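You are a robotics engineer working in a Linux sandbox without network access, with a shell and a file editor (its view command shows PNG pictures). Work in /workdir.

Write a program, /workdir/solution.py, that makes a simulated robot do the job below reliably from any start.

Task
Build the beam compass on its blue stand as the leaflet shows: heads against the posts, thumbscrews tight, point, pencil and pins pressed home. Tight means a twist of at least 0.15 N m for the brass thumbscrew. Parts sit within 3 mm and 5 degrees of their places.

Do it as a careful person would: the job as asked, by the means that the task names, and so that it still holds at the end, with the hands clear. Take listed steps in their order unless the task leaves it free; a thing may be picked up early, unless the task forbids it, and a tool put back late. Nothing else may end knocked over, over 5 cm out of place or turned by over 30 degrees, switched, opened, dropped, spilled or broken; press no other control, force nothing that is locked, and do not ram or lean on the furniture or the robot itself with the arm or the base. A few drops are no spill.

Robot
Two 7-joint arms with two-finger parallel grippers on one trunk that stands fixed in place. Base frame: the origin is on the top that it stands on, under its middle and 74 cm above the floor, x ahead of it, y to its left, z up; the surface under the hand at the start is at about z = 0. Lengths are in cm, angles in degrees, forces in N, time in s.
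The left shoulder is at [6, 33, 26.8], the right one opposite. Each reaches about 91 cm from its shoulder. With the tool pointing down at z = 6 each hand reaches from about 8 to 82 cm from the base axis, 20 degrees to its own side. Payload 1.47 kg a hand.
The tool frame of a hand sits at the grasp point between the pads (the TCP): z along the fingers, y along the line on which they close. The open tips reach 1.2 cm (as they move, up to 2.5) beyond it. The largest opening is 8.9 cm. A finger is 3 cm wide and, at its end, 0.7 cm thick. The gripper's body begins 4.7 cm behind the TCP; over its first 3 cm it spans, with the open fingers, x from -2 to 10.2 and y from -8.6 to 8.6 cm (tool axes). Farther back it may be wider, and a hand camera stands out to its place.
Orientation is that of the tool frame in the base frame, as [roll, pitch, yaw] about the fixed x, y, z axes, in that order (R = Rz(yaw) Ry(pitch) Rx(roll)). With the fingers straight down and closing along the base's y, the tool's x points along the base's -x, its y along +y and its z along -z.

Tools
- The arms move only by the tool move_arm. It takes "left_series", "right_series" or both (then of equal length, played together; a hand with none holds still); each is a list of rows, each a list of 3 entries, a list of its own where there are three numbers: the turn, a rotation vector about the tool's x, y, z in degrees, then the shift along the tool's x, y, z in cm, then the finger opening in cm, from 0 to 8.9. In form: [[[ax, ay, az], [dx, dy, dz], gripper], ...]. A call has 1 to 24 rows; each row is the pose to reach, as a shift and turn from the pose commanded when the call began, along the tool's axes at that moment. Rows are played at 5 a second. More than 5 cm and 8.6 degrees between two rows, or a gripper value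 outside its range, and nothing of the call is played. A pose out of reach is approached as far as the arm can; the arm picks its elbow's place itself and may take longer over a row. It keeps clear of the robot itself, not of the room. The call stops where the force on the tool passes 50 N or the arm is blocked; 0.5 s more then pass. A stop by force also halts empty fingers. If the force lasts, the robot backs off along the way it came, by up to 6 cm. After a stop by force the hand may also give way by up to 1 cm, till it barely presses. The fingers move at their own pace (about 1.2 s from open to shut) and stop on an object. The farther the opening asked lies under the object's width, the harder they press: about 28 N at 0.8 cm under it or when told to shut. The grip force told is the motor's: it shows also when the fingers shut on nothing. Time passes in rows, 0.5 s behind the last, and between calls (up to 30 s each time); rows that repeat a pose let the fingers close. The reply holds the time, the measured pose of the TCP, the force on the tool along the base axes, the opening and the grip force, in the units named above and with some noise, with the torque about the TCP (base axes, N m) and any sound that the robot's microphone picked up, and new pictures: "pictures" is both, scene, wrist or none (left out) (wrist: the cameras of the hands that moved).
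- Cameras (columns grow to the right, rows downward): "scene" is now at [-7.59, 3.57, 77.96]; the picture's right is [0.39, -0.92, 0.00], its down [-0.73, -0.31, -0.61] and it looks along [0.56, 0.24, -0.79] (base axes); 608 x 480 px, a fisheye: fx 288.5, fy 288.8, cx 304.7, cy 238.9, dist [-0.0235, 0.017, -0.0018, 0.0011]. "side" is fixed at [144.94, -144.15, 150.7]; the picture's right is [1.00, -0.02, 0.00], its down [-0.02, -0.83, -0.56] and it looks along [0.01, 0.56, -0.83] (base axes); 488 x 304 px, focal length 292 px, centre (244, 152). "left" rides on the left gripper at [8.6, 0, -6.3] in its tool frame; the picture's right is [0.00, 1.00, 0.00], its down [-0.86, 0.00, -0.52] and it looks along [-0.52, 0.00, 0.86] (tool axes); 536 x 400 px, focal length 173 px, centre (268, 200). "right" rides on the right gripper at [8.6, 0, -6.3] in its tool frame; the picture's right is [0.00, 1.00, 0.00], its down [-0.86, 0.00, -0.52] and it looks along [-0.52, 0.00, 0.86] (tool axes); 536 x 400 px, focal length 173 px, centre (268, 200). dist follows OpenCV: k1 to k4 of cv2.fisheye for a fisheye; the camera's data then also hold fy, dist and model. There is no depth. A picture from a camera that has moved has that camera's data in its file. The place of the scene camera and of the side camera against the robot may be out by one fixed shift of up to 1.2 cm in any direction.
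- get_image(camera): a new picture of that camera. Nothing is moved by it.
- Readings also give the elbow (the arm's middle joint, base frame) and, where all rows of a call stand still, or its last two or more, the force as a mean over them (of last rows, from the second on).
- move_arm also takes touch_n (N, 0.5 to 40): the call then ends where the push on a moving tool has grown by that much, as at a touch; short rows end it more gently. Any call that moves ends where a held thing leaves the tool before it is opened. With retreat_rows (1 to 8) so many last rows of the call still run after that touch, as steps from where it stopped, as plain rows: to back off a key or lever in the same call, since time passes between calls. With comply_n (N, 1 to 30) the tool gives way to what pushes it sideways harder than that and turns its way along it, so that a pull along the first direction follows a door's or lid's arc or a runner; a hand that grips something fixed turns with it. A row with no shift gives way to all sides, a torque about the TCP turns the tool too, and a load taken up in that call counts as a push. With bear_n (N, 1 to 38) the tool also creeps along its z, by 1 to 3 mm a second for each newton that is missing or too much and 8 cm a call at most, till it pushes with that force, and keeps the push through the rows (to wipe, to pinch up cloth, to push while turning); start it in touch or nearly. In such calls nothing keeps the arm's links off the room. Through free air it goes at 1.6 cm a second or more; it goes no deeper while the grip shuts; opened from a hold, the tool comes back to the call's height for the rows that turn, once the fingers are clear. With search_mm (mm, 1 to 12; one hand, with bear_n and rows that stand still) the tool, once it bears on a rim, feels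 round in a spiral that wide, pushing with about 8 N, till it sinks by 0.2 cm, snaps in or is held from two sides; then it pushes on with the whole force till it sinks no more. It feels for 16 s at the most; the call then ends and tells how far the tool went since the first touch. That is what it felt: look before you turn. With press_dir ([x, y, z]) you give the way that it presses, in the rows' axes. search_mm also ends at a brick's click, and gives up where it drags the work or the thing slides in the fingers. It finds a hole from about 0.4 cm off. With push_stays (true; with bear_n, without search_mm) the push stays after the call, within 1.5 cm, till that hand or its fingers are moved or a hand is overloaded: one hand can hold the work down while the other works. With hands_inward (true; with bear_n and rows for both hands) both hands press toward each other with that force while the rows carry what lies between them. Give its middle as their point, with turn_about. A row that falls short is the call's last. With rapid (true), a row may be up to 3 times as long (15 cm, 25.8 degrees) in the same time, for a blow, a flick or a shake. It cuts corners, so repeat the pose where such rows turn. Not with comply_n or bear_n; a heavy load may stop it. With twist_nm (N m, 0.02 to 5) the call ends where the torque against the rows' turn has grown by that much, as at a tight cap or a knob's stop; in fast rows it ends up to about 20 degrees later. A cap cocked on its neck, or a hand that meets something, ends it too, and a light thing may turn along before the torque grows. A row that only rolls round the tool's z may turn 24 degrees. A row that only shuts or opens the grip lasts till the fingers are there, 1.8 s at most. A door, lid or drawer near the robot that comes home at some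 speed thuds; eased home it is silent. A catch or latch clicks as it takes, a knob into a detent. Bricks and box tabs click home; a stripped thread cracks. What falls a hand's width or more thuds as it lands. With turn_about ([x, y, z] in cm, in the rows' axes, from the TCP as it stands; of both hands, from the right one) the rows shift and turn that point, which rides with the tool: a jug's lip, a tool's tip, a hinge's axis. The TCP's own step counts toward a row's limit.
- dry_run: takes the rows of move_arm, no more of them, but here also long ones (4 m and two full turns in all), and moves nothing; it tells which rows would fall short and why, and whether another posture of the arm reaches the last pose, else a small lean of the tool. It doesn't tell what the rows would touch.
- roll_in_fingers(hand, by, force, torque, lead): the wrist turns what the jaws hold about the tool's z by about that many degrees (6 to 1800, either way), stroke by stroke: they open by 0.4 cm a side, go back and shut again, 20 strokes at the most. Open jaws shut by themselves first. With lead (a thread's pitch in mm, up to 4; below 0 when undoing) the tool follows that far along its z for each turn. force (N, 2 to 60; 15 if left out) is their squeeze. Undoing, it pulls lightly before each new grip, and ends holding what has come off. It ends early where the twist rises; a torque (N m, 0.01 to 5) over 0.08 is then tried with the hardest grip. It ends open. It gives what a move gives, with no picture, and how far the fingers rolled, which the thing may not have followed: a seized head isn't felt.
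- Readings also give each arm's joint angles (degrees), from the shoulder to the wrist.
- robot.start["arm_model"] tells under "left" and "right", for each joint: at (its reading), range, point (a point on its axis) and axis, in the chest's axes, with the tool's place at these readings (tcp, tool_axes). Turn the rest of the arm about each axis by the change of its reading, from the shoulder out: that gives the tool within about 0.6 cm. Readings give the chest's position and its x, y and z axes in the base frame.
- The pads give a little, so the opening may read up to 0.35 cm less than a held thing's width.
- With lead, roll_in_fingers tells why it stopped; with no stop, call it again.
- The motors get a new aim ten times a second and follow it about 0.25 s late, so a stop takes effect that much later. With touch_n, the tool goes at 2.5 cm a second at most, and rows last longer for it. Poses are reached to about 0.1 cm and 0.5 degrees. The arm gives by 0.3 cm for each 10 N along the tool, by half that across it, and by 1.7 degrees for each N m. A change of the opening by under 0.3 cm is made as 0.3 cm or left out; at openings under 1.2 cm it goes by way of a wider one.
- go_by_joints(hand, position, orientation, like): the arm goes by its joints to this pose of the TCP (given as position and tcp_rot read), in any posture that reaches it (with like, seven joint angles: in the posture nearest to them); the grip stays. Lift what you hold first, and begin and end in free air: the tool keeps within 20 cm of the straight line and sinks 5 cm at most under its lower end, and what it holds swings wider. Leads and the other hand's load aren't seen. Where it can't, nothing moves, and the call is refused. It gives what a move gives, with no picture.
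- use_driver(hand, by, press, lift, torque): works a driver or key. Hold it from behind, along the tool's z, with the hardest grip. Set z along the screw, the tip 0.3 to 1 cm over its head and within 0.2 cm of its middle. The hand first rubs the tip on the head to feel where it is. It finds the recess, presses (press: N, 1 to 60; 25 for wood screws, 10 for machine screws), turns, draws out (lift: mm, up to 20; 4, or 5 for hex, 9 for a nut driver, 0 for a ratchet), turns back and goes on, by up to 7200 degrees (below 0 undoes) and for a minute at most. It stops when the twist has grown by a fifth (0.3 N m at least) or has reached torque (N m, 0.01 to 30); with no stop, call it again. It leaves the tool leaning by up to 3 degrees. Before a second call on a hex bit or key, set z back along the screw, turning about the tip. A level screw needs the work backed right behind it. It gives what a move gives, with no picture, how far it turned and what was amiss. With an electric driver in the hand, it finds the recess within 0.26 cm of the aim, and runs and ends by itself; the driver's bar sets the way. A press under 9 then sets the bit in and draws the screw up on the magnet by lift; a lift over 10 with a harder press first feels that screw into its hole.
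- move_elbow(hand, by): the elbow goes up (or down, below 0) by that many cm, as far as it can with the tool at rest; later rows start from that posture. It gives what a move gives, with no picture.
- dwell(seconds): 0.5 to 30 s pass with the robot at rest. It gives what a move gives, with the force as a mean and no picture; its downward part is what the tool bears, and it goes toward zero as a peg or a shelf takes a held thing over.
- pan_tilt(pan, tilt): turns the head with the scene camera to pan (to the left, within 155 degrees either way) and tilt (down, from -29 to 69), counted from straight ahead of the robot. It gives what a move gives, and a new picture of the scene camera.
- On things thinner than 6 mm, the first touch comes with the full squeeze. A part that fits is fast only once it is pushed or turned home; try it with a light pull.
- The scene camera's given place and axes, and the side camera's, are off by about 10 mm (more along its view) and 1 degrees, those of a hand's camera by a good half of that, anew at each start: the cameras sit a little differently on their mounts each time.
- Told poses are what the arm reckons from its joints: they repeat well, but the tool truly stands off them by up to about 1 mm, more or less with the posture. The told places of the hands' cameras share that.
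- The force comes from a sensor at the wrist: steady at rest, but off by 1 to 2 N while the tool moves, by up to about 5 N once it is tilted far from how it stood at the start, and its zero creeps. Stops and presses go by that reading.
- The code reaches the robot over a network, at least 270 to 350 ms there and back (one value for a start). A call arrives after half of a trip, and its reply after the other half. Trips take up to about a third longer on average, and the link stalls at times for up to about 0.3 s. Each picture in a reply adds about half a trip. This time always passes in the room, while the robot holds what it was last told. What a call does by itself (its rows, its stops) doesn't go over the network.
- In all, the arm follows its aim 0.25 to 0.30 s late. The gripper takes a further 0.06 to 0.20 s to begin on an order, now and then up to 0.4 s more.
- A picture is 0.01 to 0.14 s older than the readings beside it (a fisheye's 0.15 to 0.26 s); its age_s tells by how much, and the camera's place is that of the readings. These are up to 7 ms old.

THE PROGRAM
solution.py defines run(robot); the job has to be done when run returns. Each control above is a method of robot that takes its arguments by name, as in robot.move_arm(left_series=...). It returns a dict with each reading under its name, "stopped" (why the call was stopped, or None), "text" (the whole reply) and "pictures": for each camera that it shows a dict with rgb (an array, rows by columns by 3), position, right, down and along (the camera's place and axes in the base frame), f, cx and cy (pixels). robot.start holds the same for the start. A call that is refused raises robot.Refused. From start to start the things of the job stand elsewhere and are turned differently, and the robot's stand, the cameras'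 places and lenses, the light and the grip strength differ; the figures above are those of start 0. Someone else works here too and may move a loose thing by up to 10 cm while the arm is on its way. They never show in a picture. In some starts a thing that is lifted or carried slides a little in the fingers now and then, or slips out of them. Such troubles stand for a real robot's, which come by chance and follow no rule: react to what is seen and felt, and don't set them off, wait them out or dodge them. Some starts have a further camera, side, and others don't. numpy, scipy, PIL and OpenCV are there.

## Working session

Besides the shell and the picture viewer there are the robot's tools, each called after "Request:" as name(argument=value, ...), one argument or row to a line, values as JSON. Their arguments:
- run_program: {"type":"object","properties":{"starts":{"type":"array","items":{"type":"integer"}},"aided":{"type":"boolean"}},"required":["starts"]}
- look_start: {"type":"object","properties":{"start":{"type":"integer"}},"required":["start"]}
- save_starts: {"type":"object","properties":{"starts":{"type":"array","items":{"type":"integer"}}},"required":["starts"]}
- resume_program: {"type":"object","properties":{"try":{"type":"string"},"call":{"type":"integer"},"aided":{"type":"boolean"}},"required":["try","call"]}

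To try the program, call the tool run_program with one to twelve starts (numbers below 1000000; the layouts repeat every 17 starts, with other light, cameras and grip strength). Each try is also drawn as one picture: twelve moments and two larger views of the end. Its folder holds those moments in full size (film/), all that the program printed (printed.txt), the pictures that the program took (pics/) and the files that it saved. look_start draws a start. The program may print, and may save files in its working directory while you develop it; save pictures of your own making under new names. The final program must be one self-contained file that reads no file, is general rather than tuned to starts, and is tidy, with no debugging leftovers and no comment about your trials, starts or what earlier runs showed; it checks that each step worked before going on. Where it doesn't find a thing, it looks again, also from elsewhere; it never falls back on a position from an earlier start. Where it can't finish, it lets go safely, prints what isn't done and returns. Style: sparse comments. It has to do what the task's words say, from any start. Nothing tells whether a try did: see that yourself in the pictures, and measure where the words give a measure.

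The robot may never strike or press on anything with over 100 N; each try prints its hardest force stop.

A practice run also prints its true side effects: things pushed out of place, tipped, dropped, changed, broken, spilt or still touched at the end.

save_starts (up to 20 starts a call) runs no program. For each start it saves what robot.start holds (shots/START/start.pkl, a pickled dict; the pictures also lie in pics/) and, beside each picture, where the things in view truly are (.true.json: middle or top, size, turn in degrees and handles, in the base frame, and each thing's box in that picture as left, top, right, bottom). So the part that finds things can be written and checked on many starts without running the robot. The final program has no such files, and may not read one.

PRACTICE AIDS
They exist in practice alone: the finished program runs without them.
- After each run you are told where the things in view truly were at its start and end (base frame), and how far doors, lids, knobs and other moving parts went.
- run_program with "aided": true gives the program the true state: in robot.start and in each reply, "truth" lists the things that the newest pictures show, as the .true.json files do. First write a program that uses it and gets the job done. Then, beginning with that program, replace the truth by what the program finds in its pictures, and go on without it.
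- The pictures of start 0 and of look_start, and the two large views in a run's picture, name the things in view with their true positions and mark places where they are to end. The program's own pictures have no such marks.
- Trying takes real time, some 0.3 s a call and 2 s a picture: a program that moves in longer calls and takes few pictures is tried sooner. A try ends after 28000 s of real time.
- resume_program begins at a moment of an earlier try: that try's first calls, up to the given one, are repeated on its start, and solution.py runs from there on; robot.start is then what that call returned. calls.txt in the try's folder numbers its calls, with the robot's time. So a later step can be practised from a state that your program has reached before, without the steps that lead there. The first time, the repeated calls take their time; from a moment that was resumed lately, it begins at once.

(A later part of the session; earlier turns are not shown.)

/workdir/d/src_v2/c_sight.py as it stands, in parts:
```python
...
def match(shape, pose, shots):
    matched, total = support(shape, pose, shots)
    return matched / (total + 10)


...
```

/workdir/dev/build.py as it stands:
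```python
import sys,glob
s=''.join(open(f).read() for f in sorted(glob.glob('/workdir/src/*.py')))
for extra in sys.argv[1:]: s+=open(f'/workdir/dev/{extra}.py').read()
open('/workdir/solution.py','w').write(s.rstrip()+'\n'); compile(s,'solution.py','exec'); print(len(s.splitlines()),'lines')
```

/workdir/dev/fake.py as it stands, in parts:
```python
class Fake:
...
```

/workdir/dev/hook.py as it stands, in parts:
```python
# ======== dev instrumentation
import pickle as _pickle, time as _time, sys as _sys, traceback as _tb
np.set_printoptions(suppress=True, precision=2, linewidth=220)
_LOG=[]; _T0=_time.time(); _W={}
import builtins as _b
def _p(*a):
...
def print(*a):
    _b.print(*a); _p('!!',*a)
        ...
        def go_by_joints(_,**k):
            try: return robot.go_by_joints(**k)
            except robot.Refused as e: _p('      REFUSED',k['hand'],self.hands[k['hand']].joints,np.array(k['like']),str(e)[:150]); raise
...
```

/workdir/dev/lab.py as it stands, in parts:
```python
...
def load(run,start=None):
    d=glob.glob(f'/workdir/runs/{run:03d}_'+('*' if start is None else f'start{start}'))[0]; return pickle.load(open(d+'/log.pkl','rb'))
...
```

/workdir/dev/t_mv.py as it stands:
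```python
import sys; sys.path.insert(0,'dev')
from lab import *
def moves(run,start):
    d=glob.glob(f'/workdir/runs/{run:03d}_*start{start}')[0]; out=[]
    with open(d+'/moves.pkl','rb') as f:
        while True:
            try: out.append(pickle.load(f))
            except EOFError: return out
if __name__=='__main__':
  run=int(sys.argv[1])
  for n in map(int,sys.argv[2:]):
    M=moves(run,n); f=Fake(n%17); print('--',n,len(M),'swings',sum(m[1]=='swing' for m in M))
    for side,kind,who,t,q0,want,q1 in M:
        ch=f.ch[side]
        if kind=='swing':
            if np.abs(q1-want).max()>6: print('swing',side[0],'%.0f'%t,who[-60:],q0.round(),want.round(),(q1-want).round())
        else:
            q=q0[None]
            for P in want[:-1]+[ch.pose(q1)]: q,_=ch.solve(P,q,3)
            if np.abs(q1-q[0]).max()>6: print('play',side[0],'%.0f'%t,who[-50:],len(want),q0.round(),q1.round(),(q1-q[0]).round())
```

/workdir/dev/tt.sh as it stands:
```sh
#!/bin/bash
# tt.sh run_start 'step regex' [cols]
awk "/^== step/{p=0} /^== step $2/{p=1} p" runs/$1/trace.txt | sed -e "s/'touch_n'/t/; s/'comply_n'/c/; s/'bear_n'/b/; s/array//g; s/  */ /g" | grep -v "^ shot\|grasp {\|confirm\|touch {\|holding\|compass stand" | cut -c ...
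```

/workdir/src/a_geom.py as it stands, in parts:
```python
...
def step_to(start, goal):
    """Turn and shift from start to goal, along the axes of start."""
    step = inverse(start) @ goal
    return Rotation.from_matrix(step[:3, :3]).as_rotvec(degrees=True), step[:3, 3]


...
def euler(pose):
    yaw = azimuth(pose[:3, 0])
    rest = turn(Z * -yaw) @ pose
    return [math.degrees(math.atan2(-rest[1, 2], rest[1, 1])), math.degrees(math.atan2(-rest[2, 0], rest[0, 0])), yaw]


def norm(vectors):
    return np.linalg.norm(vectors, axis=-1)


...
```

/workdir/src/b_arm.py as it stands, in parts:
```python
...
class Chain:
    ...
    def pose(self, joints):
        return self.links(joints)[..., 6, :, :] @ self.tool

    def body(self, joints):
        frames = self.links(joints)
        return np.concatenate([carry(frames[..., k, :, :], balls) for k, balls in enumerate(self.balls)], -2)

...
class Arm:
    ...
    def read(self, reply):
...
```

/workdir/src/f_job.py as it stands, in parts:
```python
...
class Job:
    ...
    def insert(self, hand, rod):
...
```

```bash
cd /workdir; grep -h REFUSED runs/050_*/trace.txt | sed 's/  */ /g' | cut -c1-170 | sort | uniq -c; grep -c CLOSE runs/050_*/trace.txt; cat runs/050_start6/trace.txt | head
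```

```text
      1  REFUSED left [ 118.8 45.7 -122.1 160.9 63.6 63. -112.6] [ 142.38 -85.48 -103.39 91.86 3.26 97.51 -102.86] it found no way there; nothing moved
      1  REFUSED left [ 119.6 45.1 -122.3 160.7 62.7 62.1 -110.9] [ 142.6 -85.45 -103.49 91.41 3.3 97.86 -102.94] it found no way there; nothing moved
      1  REFUSED left [ 119.7 45.2 -122. 160.7 62.6 61.6 -110.9] [ 142.64 -85.44 -103.5 91.39 3.33 97.8 -102.94] it found no way there; nothing moved
      1  REFUSED left [ 120. 44.5 -122.7 160.7 62.3 61.4 -110.6] [ 142.51 -85.43 -103.46 91.4 3.32 97.89 -102.9 ] it found no way there; nothing moved
      1  REFUSED left [ 120.4 44. -122.9 160.6 61.8 61. -110.5] [ 142.56 -85.43 -103.44 91.4 3.32 97.93 -102.88] it found no way there; nothing moved
      1  REFUSED left [ 146.7 23. -108.4 154. -32.7 50. 150.9] [ 80. -15. -65. 130. -15. 65. 0.] it found no way there; nothing moved
      1  REFUSED left [ 52.3 -6.6 -48.3 144.2 -6.9 40.3 136.5] [ 137.63 -42.08 -135.82 120.88 45.43 85.83 -142.68] it found no way there; nothing moved
      1  REFUSED left [ 52.7 -6.3 -48.6 143.9 -6.8 40.4 137.2] [ 137.38 -42.08 -135.8 120.74 45.18 86.1 -142.55] it found no way there; nothing moved
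      1  REFUSED left [ 52.8 -6.9 -48.7 144.2 -7.8 40.4 139.7] [ 137.73 -42.23 -136. 120.56 45.31 86. -142.6 ] it found no way there; nothing moved
      1  REFUSED left [ 53.3 -6.8 -49.3 144.3 -7.5 40.1 138.4] [ 137.69 -42.13 -135.82 120.7 45.34 85.95 -142.56] it found no way there; nothing moved
      1  REFUSED left [ 60.4 -7.7 -56.2 143.8 -10. 41.3 141.9] [ 137.71 -42.15 -135.88 120.71 45.32 85.95 -142.62] it found no way there; nothing moved
      1  REFUSED left [ 61.1 -8.4 -57.2 144.4 -10.8 40.5 143.4] [ 137.68 -42.22 -135.98 120.55 45.23 86.07 -142.58] it found no way there; nothing moved
      1  REFUSED left [ 62.2 -8.3 -57.9 144.1 -10.8 40.9 144.4] [ 137.38 -41.87 -135.64 121.31 45.74 85.51 -142.84] it found no way there; nothing moved
      1  REFUSED left [ 73.8 -10.7 -50.3 146.5 -12. 41.2 76.7] [ 137.41 -41.99 -135.7 120.85 45.45 85.91 -142.38] it found no way there; nothing moved
      1  REFUSED left [ 74.4 -11.1 -50.9 146.9 -12.8 40.9 77.8] [ 137.54 -42.06 -135.81 120.79 45.5 85.86 -142.43] it found no way there; nothing moved
      1  REFUSED left [ 74.6 -10.9 -51. 146.7 -12.5 41. 77.5] [ 137.37 -41.96 -135.71 120.98 45.43 85.88 -142.47] it found no way there; nothing moved
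      1  REFUSED left [ 75.5 -10.7 -52.1 146.4 -12. 41.4 77.8] [ 137.41 -41.95 -135.7 121.02 45.52 85.79 -142.49] it found no way there; nothing moved
      1  REFUSED left [ 75.6 -11.8 -52.2 147.1 -13.8 41.2 80.1] [ 137.55 -42.03 -135.77 120.85 45.54 85.81 -142.45] it found no way there; nothing moved
      1  REFUSED left [ 78. -12.8 -54.5 147.3 -16.2 41.1 83.3] [ 137.71 -42.09 -135.84 120.78 45.5 85.84 -142.45] it found no way there; nothing moved
      1  REFUSED left [ 86. -15.8 -63.1 146.9 -20.1 42.1 83.7] [ 137.56 -41.98 -135.72 121. 45.55 85.75 -142.5 ] it found no way there; nothing moved
      1  REFUSED left [ 90.6 47.1 -98. 137.7 43.6 78.6 146.6] [ 142.14 -85.48 -103.51 91.9 3.43 97.45 -102.63] it found no way there; nothing moved
      1  REFUSED left [ 90.8 47.8 -98.2 137.8 44. 79.1 147.5] [ 142.22 -85.48 -103.54 91.82 3.43 97.52 -102.66] it found no way there; nothing moved
      1  REFUSED left [ 90.8 48.1 -98.2 137.8 44.8 79.1 147.9] [ 142.26 -85.43 -103.53 91.89 3.58 97.05 -102.64] it found no way there; nothing moved
      1  REFUSED left [ 91.2 47.8 -98.5 138.1 44.4 78.5 147.9] [ 142.26 -85.46 -103.5 91.78 3.46 97.57 -102.61] it found no way there; nothing moved
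      1  REFUSED left [ 91.4 47. -98.3 138.2 43.5 77.8 146.6] [ 142.35 -85.49 -103.62 91.66 3.44 97.57 -102.73] it found no way there; nothing moved
      1  REFUSED left [ 91.5 46.9 -98.3 138.3 43.5 77.6 147. ] [ 142.32 -85.5 -103.59 91.77 3.42 97.54 -102.7 ] it found no way there; nothing moved
      1  REFUSED left [ 94.9 33.8 -99.3 139.6 34. 70. 155. ] [ 142.28 -85.48 -103.56 91.7 3.44 97.64 -102.67] it found no way there; nothing moved
      1  REFUSED right [ 109.3 36.6 -101.4 144.1 45.9 54.6 121.1] [ 80. -15. -65. 130. -15. 65. 120.] it found no way there; nothing moved
      1  REFUSED right [ 109.9 36.1 -101.8 144.2 45.5 54.3 121. ] [ 80. -15. -65. 130. -15. 65. 120.] it found no way there; nothing moved
      1  REFUSED right [ 68. 2.1 -80.9 138.7 3.5 41.2 118. ] [ 73.31 -80.55 -107.18 148.16 5.05 50.31 -112.48] it found no way there; nothing moved
      1  REFUSED right [ 69.7 13.8 -83.4 136.7 20. 43.7 100.8] [ 73.42 -80.43 -107.27 147.93 5.11 50.64 -112.62] it found no way there; nothing moved
      1  REFUSED right [ 72.3 21.4 -86.7 136.4 30.7 46.5 93.6] [ 73.45 -80.4 -107.17 147.88 5.17 50.7 -112.57] it found no way there; nothing moved
      1  REFUSED right [ 72.4 18.9 -86.4 136.7 27.4 45.5 96.7] [ 73.46 -80.35 -107.23 147.81 5.17 50.85 -112.64] it found no way there; nothing moved
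      1  REFUSED right [ 72.6 20.2 -86.8 136.6 29.1 46.1 96. ] [ 73.22 -80.49 -107.23 148.07 5.02 50.57 -112.52] it found no way there; nothing moved
      1  REFUSED right [ 72.9 18.8 -86.9 136.8 26.9 45.4 98.3] [ 73.25 -80.45 -107.24 148.01 5.04 50.67 -112.55] it found no way there; nothing moved
      1  REFUSED right [ 74.7 10.5 -88. 138.4 16.6 42.4 106.9] [ 73.51 -80.39 -107.14 147.89 5.2 50.67 -112.57] it found no way there; nothing moved
      1  REFUSED right [ 83.2 -12.3 -57.2 144.3 -31.1 55.1 138.7] [ 93.71 -49.03 -99.79 150.87 58.68 50.66 -145.38] it found no way there; nothing moved
      1  REFUSED right [ 95.2 40.1 -123.7 159.4 60.9 58.9 -112.3] [ 129.74 -80.33 -106.45 95.99 3.82 105.44 -107.44] it found no way there; nothing moved
runs/050_start10/trace.txt:0
runs/050_start11/trace.txt:0
runs/050_start12/trace.txt:0
runs/050_start13/trace.txt:0
runs/050_start15/trace.txt:0
runs/050_start16/trace.txt:1
runs/050_start4/trace.txt:2
runs/050_start5/trace.txt:0
runs/050_start6/trace.txt:0
runs/050_start7/trace.txt:0
runs/050_start8/trace.txt:0
runs/050_start9/trace.txt:0
== step get_bearings left t=0 cpu 0 real 0
!! getting bearings: the right arm finds no free way
!! getting bearings: the right arm finds no free way
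!! getting bearings: the right arm finds no free way
!! getting bearings: the right arm finds no free way
!! getting bearings: the right arm finds no free way
!! getting bearings: the right arm finds no free way
!! getting bearings: the right arm finds no free way
!! Not mounted: the beam, the dark head, the red head, the right thumbscrew, the left thumbscrew, the point, the pencil, the right pin, the left pin
```

```bash
cd /workdir && cat > dev/t_ref.py <<'E'
import sys,re; sys.path.insert(0,'dev')
from t_mv import *
f=Fake(0)
def feat(side,q0,q1):
    ch=f.ch[side]; tr=np.linspace(q0,q1,41); T=ch.pose(tr); P=T[:,:3,3]; d=P[-1]-P[0]; t=np.clip((P-P[0])@d/(d@d+1e-9),0,1)
    dev=norm(P-P[0]-t[:,None]*d).max(); sink=min(P[0,2],P[-1,2])-P[:,2].min()
    B=ch.body(tr)
    return dict(dev=dev,sink=sink,span=np.abs(q1-q0).max(),sum=np.abs(q1-q0).sum(),nrm=norm(q1-q0),dist=norm(d),rot=norm(step_to(T[0],T[-1])[0]),tilt=np.degrees(np.arccos(-T[:,2,2])).max(),zlow=B[:,3:,2].min(),j1=tr[:,0].max(),j4=tr[:,3].max(),inner=(B[...,1]*(1 if side=='left' else -1)).min(), zend=P[-1,2])
ok=[];bad=[]
for n in (4,5,7,8,9,11,12,13,16):
    for side,kind,who,t,q0,want,q1 in moves(50,n):
        if kind=='swing' and np.abs(q1-q0).max()>1 and not who.endswith('swing') or (kind=='swing' and np.abs(q1-q0).max()>1): ok.append((side,q0,q1,feat(side,q0,q1)))
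    for l in open(f'runs/050_start{n}/trace.txt'):
        m=re.match(r'\s+REFUSED (\w+) \[(.*?)\] \[(.*?)\]',l)
        if m: q0,q1=(np.array(m[k].split(),float) for k in (2,3)); bad.append((m[1],q0,q1,feat(m[1],q0,q1)))
print(len(ok),len(bad))
for k in ok[0][3]:
    a=np.array([o[3][k] for o in ok]); print(k,'ok pct',np.percentile(a,[0,50,90,99,100]).round(1),'bad',np.unique(np.round([b[3][k] for b in bad])))
seen=[]
for b in bad:
    if all(np.abs(b[1]-s[1]).max()+np.abs(b[2]-s[2]).max()>15 for s in seen): seen.append(b); print(b[0],b[1].round(),b[2].round(),{k:round(v) for k,v in b[3].items()})
print()
for o in sorted(ok,key=lambda o:-o[3]['span'])[:15]: print(o[0],o[1].round(),o[2].round(),{k:round(v) for k,v in o[3].items()})
E
python3 dev/t_ref.py
```

```text
1664 38
dev ok pct [ 0.   2.2  6.  19.6 34.5] bad [ 2.  3.  4.  6.  7.  9. 10.]
sink ok pct [ 0.   0.   0.   2.  15.8] bad [0. 1. 2. 3.]
span ok pct [  6.8  80.7 141.8 198.3 281.1] bad [ 60.  61. 120. 129. 130. 131. 151. 206. 209. 211. 213. 219. 220. 223. 226. 230. 249. 250. 251. 258. 279. 280. 281. 282. 284. 285. 286. 287.]
sum ok pct [ 30.4 202.8 301.5 466.6 556.6] bad [204. 343. 344. 345. 347. 356. 360. 365. 368. 369. 370. 371. 475. 512. 524. 527. 528. 529. 535. 544. 545. 546. 598. 599. 601. 608. 609. 612.]
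nrm ok pct [ 13.6 102.1 167.6 215.6 302.3] bad [ 94. 160. 165. 166. 167. 178. 233. 234. 235. 239. 247. 257. 258. 260. 262. 294. 295. 296. 303. 315. 316. 317. 318.]
dist ok pct [ 0.5 15.  35.  44.3 62.7] bad [ 8.  9. 13. 19. 20. 22. 23. 26. 27. 28. 30.]
rot ok pct [  0.   89.9 145.7 179.9 180. ] bad [ 51.  77.  78. 110. 111. 125. 126. 131. 132. 133. 134. 150. 151. 152. 153. 168. 169. 170. 180.]
tilt ok pct [ 0.   7.5 33.7 90.9 92.2] bad [17. 48. 90. 91.]
zlow ok pct [ 8.8 28.8 31.4 31.8 31.8] bad [14. 16. 17. 19. 24. 26.]
j1 ok pct [ 43.8  85.3 109.8 142.3 157.8] bad [ 73.  75.  94. 109. 110. 130. 137. 138. 142. 143. 147.]
j4 ok pct [ 74.6 142.7 158.5 168.5 170. ] bad [138. 140. 144. 146. 147. 148. 151. 154. 159. 161.]
inner ok pct [-25.   15.5  23.7  26.9  28.9] bad [ 9. 11. 13. 14. 15. 18. 22. 23. 24. 25.]
zend ok pct [ 5.4 15.9 28.  36.8 45.8] bad [16. 18. 19.]
right [ 110.   36. -102.  144.   46.   54.  121.] [ 80. -15. -65. 130. -15.  65. 120.] {'dev': 4, 'sink': 2, 'span': 60, 'sum': 204, 'nrm': 94, 'dist': 8, 'rot': 51, 'tilt': 17, 'zlow': 26, 'j1': 110, 'j4': 144, 'inner': 15, 'zend': 18}
left [ 147.   23. -108.  154.  -33.   50.  151.] [ 80. -15. -65. 130. -15.  65.   0.] {'dev': 3, 'sink': 3, 'span': 151, 'sum': 356, 'nrm': 178, 'dist': 9, 'rot': 125, 'tilt': 48, 'zlow': 24, 'j1': 147, 'j4': 154, 'inner': 9, 'zend': 18}
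right [ 83. -12. -57. 144. -31.  55. 139.] [  94.  -49. -100.  151.   59.   51. -145.] {'dev': 6, 'sink': 0, 'span': 284, 'sum': 475, 'nrm': 303, 'dist': 13, 'rot': 180, 'tilt': 90, 'zlow': 19, 'j1': 94, 'j4': 151, 'inner': 15, 'zend': 19}
left [ 62.  -8. -58. 144. -11.  41. 144.] [ 137.  -42. -136.  121.   46.   86. -143.] {'dev': 2, 'sink': 0, 'span': 287, 'sum': 598, 'nrm': 318, 'dist': 20, 'rot': 131, 'tilt': 90, 'zlow': 16, 'j1': 137, 'j4': 144, 'inner': 24, 'zend': 16}
left [ 91.  48. -98. 138.  45.  79. 148.] [ 142.  -85. -104.   92.    4.   97. -103.] {'dev': 10, 'sink': 0, 'span': 251, 'sum': 546, 'nrm': 296, 'dist': 28, 'rot': 77, 'tilt': 91, 'zlow': 16, 'j1': 142, 'j4': 138, 'inner': 11, 'zend': 19}
right [  95.   40. -124.  159.   61.   59. -112.] [ 130.  -80. -106.   96.    4.  105. -107.] {'dev': 3, 'sink': 0, 'span': 120, 'sum': 344, 'nrm': 160, 'dist': 30, 'rot': 126, 'tilt': 90, 'zlow': 17, 'j1': 130, 'j4': 159, 'inner': 15, 'zend': 19}
left [ 76. -11. -52. 146. -12.  41.  78.] [ 137.  -42. -136.  121.   46.   86. -142.] {'dev': 3, 'sink': 0, 'span': 220, 'sum': 524, 'nrm': 257, 'dist': 8, 'rot': 169, 'tilt': 90, 'zlow': 16, 'j1': 137, 'j4': 146, 'inner': 18, 'zend': 16}
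left [ 119.   46. -122.  161.   64.   63. -113.] [ 142.  -85. -103.   92.    3.   98. -103.] {'dev': 6, 'sink': 0, 'span': 131, 'sum': 347, 'nrm': 167, 'dist': 27, 'rot': 110, 'tilt': 91, 'zlow': 16, 'j1': 142, 'j4': 161, 'inner': 13, 'zend': 19}
right [ 68.   2. -81. 139.   4.  41. 118.] [  73.  -81. -107.  148.    5.   50. -112.] {'dev': 2, 'sink': 0, 'span': 230, 'sum': 365, 'nrm': 247, 'dist': 22, 'rot': 150, 'tilt': 90, 'zlow': 14, 'j1': 73, 'j4': 148, 'inner': 24, 'zend': 16}
right [ 73.  19. -87. 137.  27.  45.  98.] [  73.  -80. -107.  148.    5.   51. -113.] {'dev': 2, 'sink': 0, 'span': 211, 'sum': 369, 'nrm': 235, 'dist': 22, 'rot': 151, 'tilt': 90, 'zlow': 14, 'j1': 73, 'j4': 148, 'inner': 24, 'zend': 16}

right [  99.  -59. -120.  145.   42.   52. -149.] [ 74. -12. -37. 135.  -9.  55. 132.] {'dev': 6, 'sink': 0, 'span': 281, 'sum': 499, 'nrm': 302, 'dist': 11, 'rot': 180, 'tilt': 90, 'zlow': 10, 'j1': 99, 'j4': 145, 'inner': 10, 'zend': 18}
left [  96.  -50. -129.  136.   36.   71. -147.] [ 75. -30. -50. 143. -26.  60. 133.] {'dev': 2, 'sink': 0, 'span': 280, 'sum': 479, 'nrm': 299, 'dist': 11, 'rot': 180, 'tilt': 90, 'zlow': 10, 'j1': 96, 'j4': 143, 'inner': 20, 'zend': 18}
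left [  91.  -55. -125.  137.   31.   67. -143.] [ 74. -30. -49. 143. -26.  60. 133.] {'dev': 1, 'sink': 0, 'span': 276, 'sum': 464, 'nrm': 294, 'dist': 11, 'rot': 180, 'tilt': 90, 'zlow': 10, 'j1': 91, 'j4': 143, 'inner': 20, 'zend': 18}
right [  79.  -72. -118.  138.   12.   61. -127.] [ 75. -30. -50. 143. -26.  60. 132.] {'dev': 3, 'sink': 0, 'span': 259, 'sum': 417, 'nrm': 274, 'dist': 11, 'rot': 180, 'tilt': 90, 'zlow': 10, 'j1': 79, 'j4': 143, 'inner': 20, 'zend': 18}
right [  83.  -87. -118.  147.   -1.   40. -117.] [ 76. -12. -39. 135.  -9.  55. 133.] {'dev': 12, 'sink': 0, 'span': 250, 'sum': 447, 'nrm': 274, 'dist': 11, 'rot': 180, 'tilt': 90, 'zlow': 9, 'j1': 83, 'j4': 147, 'inner': 10, 'zend': 18}
right [  74.  -82. -116.  138.   -0.   59. -117.] [ 75. -30. -50. 143. -26.  60. 133.] {'dev': 5, 'sink': 0, 'span': 250, 'sum': 401, 'nrm': 265, 'dist': 11, 'rot': 180, 'tilt': 90, 'zlow': 9, 'j1': 75, 'j4': 143, 'inner': 20, 'zend': 18}
right [  83.  -87. -117.  147.   -1.   40. -117.] [ 76. -12. -39. 135. -10.  55. 132.] {'dev': 12, 'sink': 0, 'span': 250, 'sum': 445, 'nrm': 273, 'dist': 11, 'rot': 180, 'tilt': 90, 'zlow': 9, 'j1': 83, 'j4': 147, 'inner': 10, 'zend': 18}
left [ 109.  -45. -138.  108.   10.   99. -144.] [ 73. -22. -43. 137. -17.  61. 102.] {'dev': 5, 'sink': 0, 'span': 246, 'sum': 494, 'nrm': 273, 'dist': 26, 'rot': 180, 'tilt': 73, 'zlow': 16, 'j1': 109, 'j4': 137, 'inner': 16, 'zend': 20}
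right [ 74.  -4. -42. 141. -20.  53. 136.] [ 140.  -87. -102.   94.    1.   95. -102.] {'dev': 12, 'sink': 0, 'span': 238, 'sum': 557, 'nrm': 275, 'dist': 14, 'rot': 134, 'tilt': 90, 'zlow': 16, 'j1': 140, 'j4': 141, 'inner': 10, 'zend': 19}
right [ 73. -84. -76. 144. -75.  93. 109.] [  81.  -81.  -80.  130.  -66.  100. -126.] {'dev': 0, 'sink': 0, 'span': 234, 'sum': 280, 'nrm': 235, 'dist': 2, 'rot': 131, 'tilt': 14, 'zlow': 24, 'j1': 81, 'j4': 144, 'inner': 25, 'zend': 10}
right [ 78.  -8. -49. 135.  -8.  51. -75.] [ 95. -82. -53. 167. -52.  89. 155.] {'dev': 2, 'sink': 0, 'span': 230, 'sum': 441, 'nrm': 252, 'dist': 21, 'rot': 180, 'tilt': 8, 'zlow': 28, 'j1': 95, 'j4': 167, 'inner': 13, 'zend': 14}
left [ 72.  -4. -48. 140.  -4.  42.  97.] [  73.   -4.  -52.  141.   -7.   41. -130.] {'dev': 0, 'sink': 0, 'span': 227, 'sum': 237, 'nrm': 227, 'dist': 3, 'rot': 134, 'tilt': 2, 'zlow': 29, 'j1': 73, 'j4': 141, 'inner': 17, 'zend': 11}
left [ 82.  -5. -56. 140.  -6.  43. -79.] [ 72.   3. -40. 134.   3.  44. 145.] {'dev': 0, 'sink': 0, 'span': 224, 'sum': 273, 'nrm': 225, 'dist': 5, 'rot': 135, 'tilt': 0, 'zlow': 30, 'j1': 82, 'j4': 140, 'inner': 10, 'zend': 12}
left [ 48. -14. -51. 150. -17.  41.  80.] [ 107.  -22. -123.  126.    1.   65. -141.] {'dev': 2, 'sink': 0, 'span': 221, 'sum': 427, 'nrm': 243, 'dist': 4, 'rot': 164, 'tilt': 30, 'zlow': 25, 'j1': 107, 'j4': 150, 'inner': 22, 'zend': 9}
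right [ 75. -11. -52. 147. -13.  40. -76.] [ 73.   0. -39. 140. -17.  50. 135.] {'dev': 0, 'sink': 0, 'span': 211, 'sum': 259, 'nrm': 212, 'dist': 2, 'rot': 161, 'tilt': 16, 'zlow': 27, 'j1': 75, 'j4': 147, 'inner': 9, 'zend': 10}
```

```bash
cd /workdir && for n in 5 7 11 12 13 16 8; do echo == $n; grep -n -i -m2 "refus\|no way" runs/050_start$n/calls.txt | cut -c1-250; done; tail -3 runs/050_start12/calls.txt | cut -c1-200; grep -B8 -m1 REFUSED runs/050_start5/trace.txt | cut -c1-220;  grep -B8 -m1 REFUSED runs/050_start12/trace.txt | cut -c1-220; cat dev/ex_roll.py
```

```text
== 5
== 7
== 11
== 12
== 13
== 16
== 8
491 1117.4 s move_arm
492 1119.2 s go_by_joints
493 1122.9 s go_by_joints
   plan fetch the right pin 0.8s cost 1000 None
   plan rearrange the right pin 16.8s cost 47 ('pick', array([ 42.43, -27.23,   3.73]), array([ 179.93,    0.1 , -146.66]), 'put z', array([-0., -0., -1.]), 'x', array([ 0.71, -0.71,  0.  ]), 'grip', array([2.25, 0.  , 1
   shot 107 r t=1441 press>insert>fetch>rearrange>pick>grasp
      confirm d=[ 0.08 -0.03 -0.  ] stop pin [ 43.77 -26.43   1.48  26.05 -87.31  25.9 ] m=0.59 [107] err [-0.05  0.08 -0.02] tilt 90
      r grasp {'touch_n': 5} off [-0.01  0.    0.04] at [ 42.5  -27.25   4.77] F [ 0.3 -0.8 -0.3] w 2.4   
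      r grasp {'touch_n': 5} off [-0.03  0.    0.04] at [ 42.48 -27.25   3.77] F [ 0.2 -0.4 -0.4] w 2.4   
   shot 108 r t=1447 press>insert>fetch>rearrange>pick>grasp
      confirm d=[-0.01 -0.01 -0.  ] stop pin [ 43.75 -26.43   1.48  26.25 -87.17  26.15] m=0.47 [107, 108] err [-0.06  0.07 -0.02] tilt 90
      REFUSED right [ 109.9   36.1 -101.8  144.2   45.5   54.3  121. ] [ 80. -15. -65. 130. -15.  65. 120.] it found no way there; nothing moved
      sight 0.54 0.54 0.13 0.05 thumbscrew [ 41.91  33.21   1.35   4.27 -72.98   5.97] m=0.54 [56, 57] err [ 0.01 -0.03  0.27] tilt 73
   plan fetch the left thumbscrew 4.7s cost 36 ('pick', array([38.05, 32.75,  3.99]), array([-179.88,  -16.93, -173.18]), 'put z', array([-0.87, -0.5 ,  0.02]), 'x', array([ 0.02, -0.01,  1.  ]), 'grip', array([1.59, 0. 
   shot 58 l t=706 tighten>insert>fetch>pick>grasp
      confirm d=[ 0.11  0.09 -0.  ] thumbscrew [ 42.02  33.31   1.15   4.51 -73.16   6.27] m=0.53 [58] err [0.12 0.06 0.05] tilt 73
      l grasp {'touch_n': 5} off [-0.    0.01 -0.03] at [38.43 32.88  4.91] F [ 0.4 -0.4  0. ] w 3.6   
      l grasp {'touch_n': 5} off [ 0.01 -0.03  0.03] at [38.16 32.8   4.01] F [ 0.3 -0.4 -0.2] w 3.6   
   shot 59 l t=711 tighten>insert>fetch>pick>grasp
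      confirm d=[ 0.03 -0.01 -0.  ] thumbscrew [ 42.05  33.3    1.14   4.35 -73.15   6.1 ] m=0.51 [58, 59] err [0.15 0.05 0.05] tilt 73
      REFUSED left [ 90.8  48.1 -98.2 137.8  44.8  79.1 147.9] [ 142.26  -85.43 -103.53   91.89    3.58   97.05 -102.64] it found no way there; nothing moved

def _upset(self,hand,part):
    """Drops the part from a few cm, tilted, so that it lands on another face."""
    hand.find(part)
    plan=hand.plan(part,part.pose,[shift(z=10)@part.pose],[Z],[0])[1]
    hand.pick(part,*plan[:3])
    best=None
    for yaw in range(0,360,45):
        rest=part.resting(_UPS[part.name],yaw,hand.free_spot(part)+(2,-1,0),3.); at=rest@part.grip
        c=hand.effort(at)+1000*(clearance(carry(at,hand_balls(7)),hand.world.blocks())<.5)
        if best is None or c<best[0]: best=c,at
    _p('   drop',best[0]); hand.reach(best[1]); hand.release()
    part.pose=part.resting(part.ups[0],0,part.place,.9)
_UPS={'the dark head':unit(np.array([0,-1,.5])),'the red head':unit(np.array([1,0,.4]))}
def run(robot):
    job=Job(robot); P=job.world.parts; H=job.hands
    for h in H.values(): job.attempt(job.get_bearings,h,None)
    def upset(hand,part): _upset(job,hand,part)
    def shove(hand,part): hand.find(part); hand.shove(part); hand.find(part)
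    for step,k in ((shove,0),(job.seat_beam,0),(upset,1),(job.slide_head,1),(upset,2),(job.slide_head,2),(shove,3),(shove,4),(shove,7),(shove,8)):
        if not job.attempt(step,H[P[k].side],P[k]): break
    job.withdraw()
```

```bash
cd /workdir && awk '$2>708 && $2<725' runs/050_start12/calls.txt; echo; awk '$2>1445 && $2<1462' runs/050_start5/calls.txt; cat > dev/ex_ref.py <<'E'

def run(robot):
    job=Job(robot)
    L,R=job.hands.values()
    if L.width<3: h,q1=L,np.array([142.26,-85.43,-103.53,91.89,3.58,97.05,-102.64])
    else: h,q1=R,np.array([80,-15,-65,130,-15,65,120.])
    h.opening=0
    q0=h.joints.copy(); print(h.side,q0,h.pose[:3,3])
    def jump(q):
        P=h.chain.pose(q)
        try:
            h.read(robot.go_by_joints(hand=h.side,position=P[:3,3].tolist(),orientation=euler(P),like=q.tolist())); print('  ok ',q.round(),(h.joints-q).round(),P[:3,3],h.reply['text'][:0]); return True
        except robot.Refused as e: print('  REF',q.round(),P[:3,3],e); return False
    jump(q1)
    for t in np.linspace(0,1,9)[1:]: jump(q0+(q1-q0)*t)
    print('back')
    jump(q0)
    for t in (.5,1): jump(q0+(q1-q0)*t)
    for t in (.5,0): jump(q0+(q1-q0)*t)
    jump(q1)
E
sed -i 's/^def run(robot):\n    job=Job(robot)//' dev/ex_ref.py; python3 - <<'E'
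s=open('/workdir/dev/ex_ref.py').read()
s=s.replace("    job=Job(robot)\n","    import pickle\n    robot.start.setdefault('arm_model',pickle.load(open('/workdir/shots/0/start.pkl','rb'))['arm_model'])\n    job=Job(robot)\n")
open('/workdir/dev/ex_ref.py','w').write(s)
E
cat dev/ex_jam.py | head -12
```

```text
305 709.0 s move_arm
306 711.1 s move_arm
307 711.5 s get_image
308 713.0 s move_arm
309 715.5 s move_arm
310 717.2 s move_arm
311 720.0 s move_arm
312 722.0 s move_arm
313 723.5 s go_by_joints

597 1446.9 s move_arm
598 1447.3 s get_image
599 1448.8 s move_arm
600 1451.1 s move_arm
601 1452.7 s move_arm
602 1456.1 s move_arm
603 1458.2 s move_arm
604 1459.8 s move_arm
MODE=%r
import numpy as np, math
from scipy.spatial.transform import Rotation
def run(robot):
    r=robot.start
    side='right' if abs(r['right_width']-5.3)<.3 else 'left'
    sign=1 if side=='left' else -1
    R=Rotation.from_euler('xyz',r[side+'_tcp_rot'],degrees=True).as_matrix()
    inward=np.array([0,-sign,0.]); y0=r[side+'_position'][1]
    def show(tag,r):
        p=r[side+'_position']; print(tag,'adv %%.2f'%%((p[1]-y0)*-sign),np.round(p,2),r[side+'_contact_force'],r[side+'_moment'],(r['stopped'] or '')[:18]); return (p[1]-y0)*-sign
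    def rows(vs): return {side+'_series':[[[0,0,0],(np.array(v)@R).tolist(),0] for v in vs]}
```

```bash
cd /workdir && cat dev/ex_ref.py | head -8; python3 dev/build.py ex_ref
```

```text
def run(robot):
    import pickle
    robot.start.setdefault('arm_model',pickle.load(open('/workdir/shots/0/start.pkl','rb'))['arm_model'])
    job=Job(robot)
    L,R=job.hands.values()
    if L.width<3: h,q1=L,np.array([142.26,-85.43,-103.53,91.89,3.58,97.05,-102.64])
    else: h,q1=R,np.array([80,-15,-65,130,-15,65,120.])
1526 lines
```

Request:
resume_program(
  try="050_start12",
  call=310,
  aided=true,
)

```text
start 12: the program ran to its end; ended at 758 s after 15 calls; force stops 0; side effects: none; picture: runs/051_start12/film.png
truly, at the start (base frame, cm): compass beam middle [51.1, -9.5, 2.3], turned -102.0 degrees; dark sliding head middle [41.5, -25.6, 2.7], turned -72.0 degrees; red sliding head middle [31.2, 18.5, 2.7], turned 179.0 degrees; brass thumbscrew middle [40.6, -44.4, 1.7], turned -67.0 degrees; steel centre point middle [48.5, -28.0, 4.9], turned 90.0 degrees; black stop pin middle [44.3, -45.7, 1.5], turned 141.0 degrees; brass thumbscrew middle [39.9, 33.0, 1.7], turned 51.0 degrees; blue pencil stub middle [48.6, 18.0, 4.9], turned 90.0 degrees; black stop pin middle [44.3, 29.6, 1.5], turned 124.0 degrees; compass stand middle [39.5, -5.0, 4.6], turned 90.0 degrees; compass board middle [44.5, -5.0, 2.2], turned 90.0 degrees; compass leaflet middle [16.2, 2.0, 13.3], turned 88.0 degrees
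truly, at the end (base frame, cm): compass beam middle [39.0, -5.0, 7.6], turned 90.0 degrees; dark sliding head middle [40.3, -15.5, 7.7], turned 89.0 degrees; red sliding head middle [40.3, 5.4, 7.7], turned 90.0 degrees; brass thumbscrew middle [39.0, -15.5, 10.6], turned 164.0 degrees; steel centre point middle [48.6, -28.0, 4.9], turned 90.0 degrees; black stop pin middle [44.3, -45.7, 1.5], turned 141.0 degrees; brass thumbscrew middle [34.6, 16.6, 3.0], turned 55.0 degrees; blue pencil stub middle [48.6, 18.0, 4.9], turned 90.0 degrees; black stop pin middle [44.3, 29.6, 1.5], turned 124.0 degrees; compass stand middle [39.6, -5.0, 4.6], turned 90.0 degrees; compass board middle [44.5, -5.0, 2.2], turned 90.0 degrees; compass leaflet middle [16.2, 2.0, 13.3], turned 88.0 degrees
left [ 90.8  48.1 -98.2 137.8  44.8  79.1 147.9] [38.13 32.8  10.99]
  REF [ 142.  -85. -104.   92.    4.   97. -103.] [40.80451702  6.11362509 19.04453812] it found no way there; nothing moved
  ok  [ 97.  31. -99. 132.  40.  81. 117.] [-1.  1.  0. -0.  1.  1. -1.] [39.37331639 25.00899726 14.30481437] 
  ok  [ 104.   15. -100.  126.   34.   84.   85.] [-1.  2.  1. -0.  2.  1. -1.] [39.5806174  19.03426145 18.51600864] 
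  ok  [ 110.   -2. -100.  121.   29.   86.   54.] [-5. -2.  6.  0. -2. -1.  1.] [39.45902125 15.05540674 22.69897207] 
  ok  [ 117.  -19. -101.  115.   24.   88.   23.] [-2. -2.  3.  0. -2. -1.  2.] [39.56691551 12.76310261 25.95068528] 
  ok  [ 123.  -35. -102.  109.   19.   90.   -9.] [-1. -2.  2.  0. -2. -1.  1.] [40.14337257 11.48671116 27.52248985] 
  ok  [ 129.  -52. -102.  103.   14.   93.  -40.] [-0. -2.  1.  0. -1. -0.  1.] [41.0011815  10.39884546 26.92821446] 
  ok  [ 136.  -69. -103.   98.    9.   95.  -71.] [-0. -2.  1. -0. -2. -0.  1.] [41.52838331  8.75454825 24.02315489] 
  ok  [ 142.  -85. -104.   92.    4.   97. -103.] [-0. -2.  1.  0. -2. -0.  1.] [40.80451702  6.11362509 19.04453812] 
back
  ok  [ 91.  48. -98. 138.  45.  79. 148.] [-0.  1.  0.  0.  1.  0. -0.] [38.14802568 32.80172177 10.99603394] 
  ok  [ 117.  -19. -101.  115.   24.   88.   23.] [-2. -2.  2.  0. -2. -1.  2.] [39.56691551 12.76310261 25.95068528] 
  ok  [ 142.  -85. -104.   92.    4.   97. -103.] [-1. -2.  2.  0. -2. -0.  2.] [40.80451702  6.11362509 19.04453812] 
  ok  [ 117.  -19. -101.  115.   24.   88.   23.] [-1. -2.  2.  0. -1. -1.  1.] [39.56691551 12.76310261 25.95068528] 
  ok  [ 91.  48. -98. 138.  45.  79. 148.] [-0.  0.  0.  0.  0.  0. -0.] [38.14802568 32.80172177 10.99603394] 
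  ok  [ 142.  -85. -104.   92.    4.   97. -103.] [-1. -2.  2.  0. -2. -0.  2.] [40.80451702  6.11362509 19.04453812]
```

View /workdir/runs/051_start12/film.png

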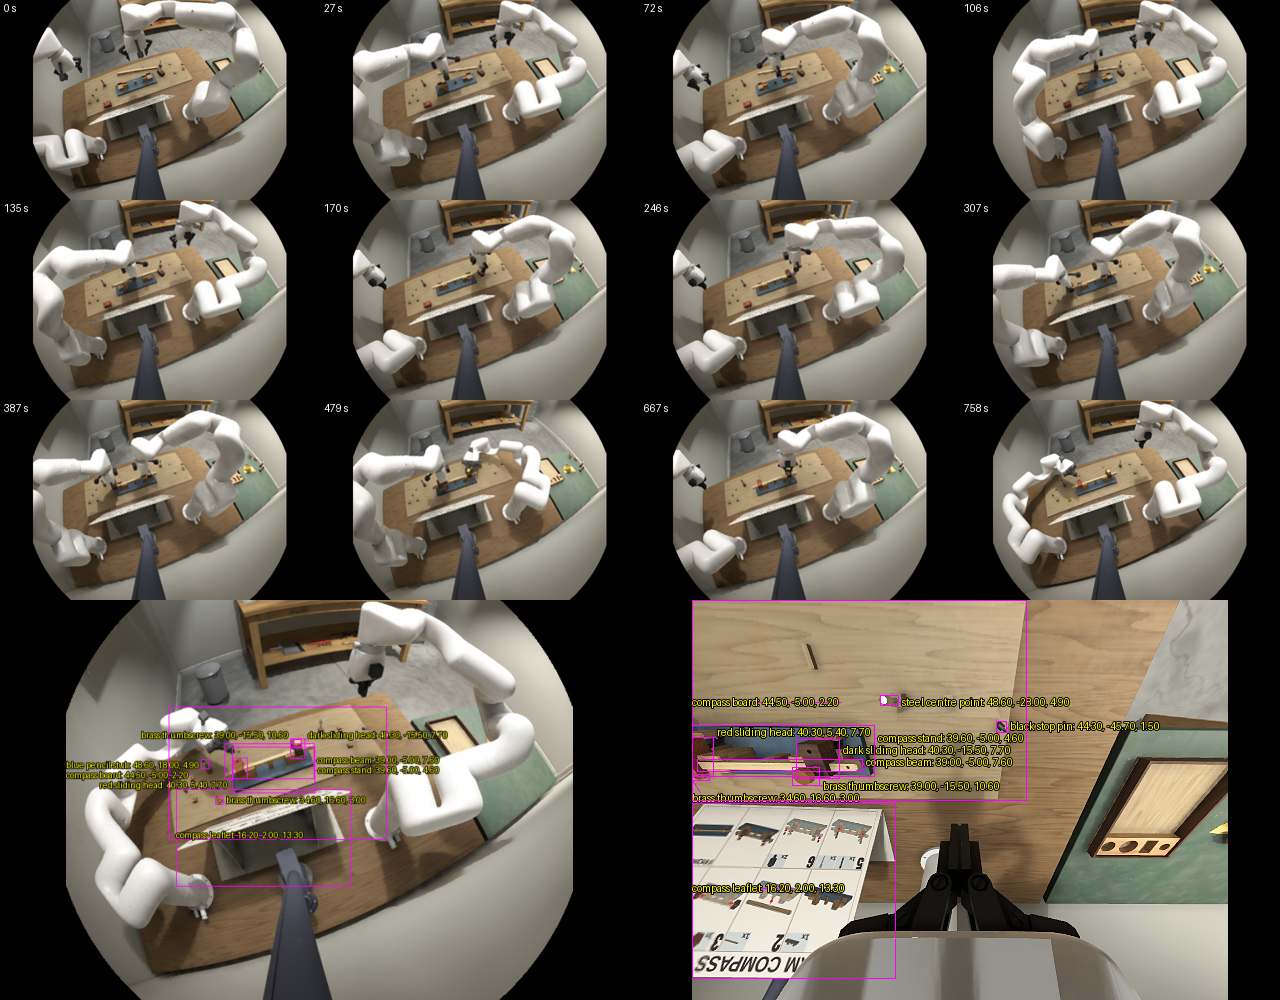

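```bash
cd /workdir && dev/tt.sh 050_start12 'tighten the left' 200 | head -70
```

```text
== step tighten the left thumbscrew t=488 cpu 48 real 1354
 sight 0.54 0.54 0.13 0.05 thumbscrew [ 41.91 33.21 1.35 4.27 -72.98 5.97] m=0.54 [56, 57] err [ 0.01 -0.03 0.27] tilt 73
 plan fetch the left thumbscrew 4.7s cost 36 ('pick', ([38.05, 32.75, 3.99]), ([-179.88, -16.93, -173.18]), 'put z', ([-0.87, -0.5 , 0.02]), 'x', ([ 0.02, -0.01, 1. ]), 'grip', ([1.59, 0. , 4.55]))
 REFUSED left [ 90.8 48.1 -98.2 137.8 44.8 79.1 147.9] [ 142.26 -85.43 -103.53 91.89 3.58 97.05 -102.64] it found no way there; nothing moved
!! the left thumbscrew: it found no way there; nothing moved
 l lay {t: 3} off [-0.02 -0.02 0.01] at [38.14 32.81 5.29] F [ 0.4 -0.5 -0.5] w 2.31 
 l lay {t: 3} off [-0.03 0.01 0.46] at [38.13 32.84 3.97] F [ 0.2 -0.8 0.3] w 2.31 TOUCH 
 sight 0.50 0.10 thumbscrew [ 41.9 33.36 1.2 5.25 -72.87 7.16] m=0.50 [60, 61] err [0.01 0.07 0.12] tilt 74
 sight 0.42 pencil [48.6 18.08 0.91 0.01 0.03 0.25] m=0.42 [60, 61] err [-0. 0.08 -0.02] tilt 1
 sight 0.57 0.25 0.16 0.13 stop pin [ 45.19 30.33 1.57 27.1 -87.05 27.07] m=0.57 [60, 61] err [-0.01 0.11 0.07] tilt 90
 sight 0.54 0.54 0.10 0.06 thumbscrew [ 41.87 33.25 1.26 4.32 -73.22 5.6 ] m=0.54 [62, 63] err [-0.04 0.02 0.17] tilt 74
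 plan fetch the left thumbscrew 3.6s cost 44 ('pick', ([37.99, 32.8 , 3.97]), ([ 179.88, -16.69, -173.37]), 'put z', ([-0.87, -0.49, 0.02]), 'x', ([ 0.02, -0.01, 1. ]), 'grip', ([1.59, 0. , 4.55]))
 REFUSED left [ 91.2 47.8 -98.5 138.1 44.4 78.5 147.9] [ 142.26 -85.46 -103.5 91.78 3.46 97.57 -102.61] it found no way there; nothing moved
!! the left thumbscrew: it found no way there; nothing moved
 l lay {t: 3} off [-0.02 0.02 -0. ] at [38.05 32.9 5.24] F [ 0.6 -0.6 -0.6] w 2.31 
 l lay {t: 3} off [-0.04 0.02 0.77] at [38.03 32.9 4.24] F [ 0.2 -0.4 0.2] w 2.31 TOUCH 
 sight 0.53 0.09 thumbscrew [ 41.85 33.39 1.28 4.45 -72.54 6.08] m=0.53 [66, 67] err [-0.04 0.04 0.21] tilt 74
 sight 0.42 pencil [48.61 18.07 0.91 -0.03 -0.06 0.11] m=0.42 [66, 67] err [ 0. 0.07 -0.03] tilt 1
 sight 0.59 0.25 0.15 0.13 stop pin [ 45.18 30.37 1.56 27.8 -86.92 27.79] m=0.59 [66, 67] err [-0. 0.14 0.06] tilt 90
 sight 0.52 0.52 0.12 0.05 thumbscrew [ 41.89 33.31 1.36 4.08 -72.74 5.31] m=0.52 [68, 69] err [-0.01 -0.01 0.29] tilt 74
 plan fetch the left thumbscrew 3.4s cost 60 ('pick', ([38.03, 32.88, 4.01]), ([ 179.88, -17.18, -173.71]), 'put z', ([-0.87, -0.49, 0.02]), 'x', ([ 0.02, -0.01, 1. ]), 'grip', ([1.59, 0. , 4.55]))
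 REFUSED left [ 90.8 47.8 -98.2 137.8 44. 79.1 147.5] [ 142.22 -85.48 -103.54 91.82 3.43 97.52 -102.66] it found no way there; nothing moved
!! the left thumbscrew: it found no way there; nothing moved
 l lay {t: 3} off [-0.05 -0.05 0.02] at [38. 32.9 5.32] F [ 0.7 0. -0.5] w 2.31 
 l lay {t: 3} off [-0.01 0.03 0.49] at [38.04 32.98 4.02] F [ 0.9 -0.2 0.3] w 2.31 TOUCH 
 sight 0.51 0.11 thumbscrew [ 41.83 33.42 1.28 3.97 -72.78 5.48] m=0.51 [72, 73] err [0.03 0.1 0.2 ] tilt 74
 sight 0.41 pencil [48.6 18.08 0.9 0. -0.14 0.4 ] m=0.41 [72, 73] err [-0.01 0.08 -0.03] tilt 1
 sight 0.59 0.24 0.17 0.12 stop pin [ 45.17 30.33 1.55 26.71 -87.18 26.65] m=0.59 [72, 73] err [-0.03 0.12 0.05] tilt 90
 sight 0.50 0.50 0.07 0.00 thumbscrew [ 41.87 33.35 1.31 3.5 -73.12 5.12] m=0.50 [74, 75] err [0.07 0.05 0.22] tilt 74
 plan fetch the left thumbscrew 2.8s cost 38 ('pick', ([38. , 32.97, 3.98]), ([-179.76, -16.82, -174.28]), 'put z', ([-0.87, -0.49, 0.02]), 'x', ([ 0.02, -0.01, 1. ]), 'grip', ([1.59, 0. , 4.55]))
 REFUSED left [ 90.6 47.1 -98. 137.7 43.6 78.6 146.6] [ 142.14 -85.48 -103.51 91.9 3.43 97.45 -102.63] it found no way there; nothing moved
!! the left thumbscrew: it found no way there; nothing moved
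 l lay {t: 3} off [-0.03 0. -0. ] at [37.99 33.07 5.28] F [ 1. -0.3 -0.6] w 2.31 
 l lay {t: 3} off [ 0.02 -0.02 0.51] at [38.04 33.05 4.02] F [ 0.6 -0.9 0. ] w 2.31 TOUCH 
 sight 0.50 0.10 thumbscrew [ 41.85 33.37 1.24 3.16 -72.85 4.29] m=0.50 [78, 79] err [-0.05 -0. 0.16] tilt 74
 sight 0.41 pencil [48.64 18.08 0.92 0.07 -0.17 0.16] m=0.41 [78, 79] err [ 0.03 0.07 -0.02] tilt 1
 sight 0.58 0.26 0.13 0.12 stop pin [ 45.16 30.36 1.56 28.31 -86.75 28.3 ] m=0.58 [78, 79] err [-0.02 0.11 0.06] tilt 90
 sight 0.52 0.52 0.18 0.06 thumbscrew [ 41.86 33.29 1.29 2.75 -73.44 3.84] m=0.52 [80, 81] err [-0.05 -0.06 0.19] tilt 74
 plan fetch the left thumbscrew 3.4s cost 37 ('pick', ([37.96, 33. , 3.97]), ([-179.91, -16.53, -175.62]), 'put z', ([-0.87, -0.49, 0.02]), 'x', ([ 0.02, -0.01, 1. ]), 'grip', ([1.59, 0. , 4.55]))
 REFUSED left [ 91.5 46.9 -98.3 138.3 43.5 77.6 147. ] [ 142.32 -85.5 -103.59 91.77 3.42 97.54 -102.7 ] it found no way there; nothing moved
!! the left thumbscrew: it found no way there; nothing moved
 l lay {t: 3} off [-0.05 -0.01 -0.03] at [38.04 33.08 5.17] F [ 0.8 -0.2 -0.7] w 2.31 
 l lay {t: 3} off [-0.01 -0.04 0.49] at [38.08 33.05 3.92] F [ 0.9 -0.6 0.4] w 2.28 TOUCH 
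 sight 0.49 0.10 thumbscrew [ 41.87 33.43 1.36 3.68 -72.98 5.09] m=0.49 [84, 85] err [-0.03 0.03 0.27] tilt 74
 sight 0.42 pencil [48.64 18.08 0.91 -0.03 -0.09 0.12] m=0.42 [84, 85] err [ 0.03 0.08 -0.02] tilt 1
 sight 0.59 0.26 0.15 0.12 stop pin [ 45.16 30.35 1.56 28.06 -86.8 28.07] m=0.59 [84, 85] err [-0.02 0.12 0.06] tilt 90
 sight 0.53 0.53 0.12 0.07 thumbscrew [ 41.88 33.35 1.31 2.89 -73.39 4.17] m=0.53 [86, 87] err [-0.03 -0.02 0.21] tilt 74
 plan fetch the left thumbscrew 2.7s cost 46 ('pick', ([37.98, 33.03, 3.97]), ([-179.83, -16.57, -175.32]), 'put z', ([-0.87, -0.49, 0.02]), 'x', ([ 0.02, -0.01, 1. ]), 'grip', ([1.59, 0. , 4.55]))
 REFUSED left [ 94.9 33.8 -99.3 139.6 34. 70. 155. ] [ 142.28 -85.48 -103.56 91.7 3.44 97.64 -102.67] it found no way there; nothing moved
!! the left thumbscrew: it found no way there; nothing moved
 l lay {t: 3} off [ 0. -0.01 -0.03] at [38.05 33.1 5.22] F [ 1. -0.5 -0.6] w 2.31 
 l lay {t: 3} off [ 0. -0.01 0.51] at [38.05 33.1 3.99] F [ 0.8 -0.2 0.1] w 2.31 TOUCH 
 sight 0.47 0.10 thumbscrew [ 41.83 33.43 1.33 3.35 -72.92 4.7 ] m=0.47 [90, 91] err [-0.08 0.04 0.24] tilt 74
 sight 0.41 pencil [48.66 18.06 0.92 0.06 -0.08 0.15] m=0.41 [90, 91] err [ 0.05 0.05 -0.02] tilt 1
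 sight 0.56 0.26 0.17 0.12 stop pin [ 45.13 30.3 1.49 26.98 -87.04 26.98] m=0.56 [90, 91] err [-0.06 0.08 -0.01] tilt 90
 sight 0.54 0.53 0.15 0.05 thumbscrew [ 41.89 33.39 1.34 3.05 -73.26 4.27] m=0.54 [92, 93] err [-0.02 0.02 0.24] tilt 74
 plan fetch the left thumbscrew 2.9s cost 75 ('pick', ([38. , 33.06, 3.97]), ([-179.9 , -16.7 , -175.14]), 'put z', ([-0.87, -0.49, 0.02]), 'x', ([ 0.02, -0.01, 1. ]), 'grip', ([1.59, 0. , 4.55]))
 REFUSED left [ 91.4 47. -98.3 138.2 43.5 77.8 146.6] [ 142.35 -85.49 -103.62 91.66 3.44 97.57 -102.73] it found no way there; nothing moved
!! the left thumbscrew: it found no way there; nothing moved
 l recover {} off [-0.01 -0.04 -0. ] at [38.06 33.08 15.98] F [ 0.8 -0.3 -0.4] w 0.0 stopped in row 6 (left hand): the held thing left the tool; the commanded pose is now the measured one 
 l lay {t: 3} off [-0.05 0.02 -0.02] at [38.07 33.15 5.22] F [ 0.8 -0.5 -0.3] w 0.0 
 l lay {t: 3} off [-0.01 -0.01 0.2 ] at [38.11 33.12 3.67] F [ 0.8 -0.4 0.2] w 0.0 TOUCH 
!! Not mounted: the left thumbscrew, the point, the pencil, the right pin, the left pin
```

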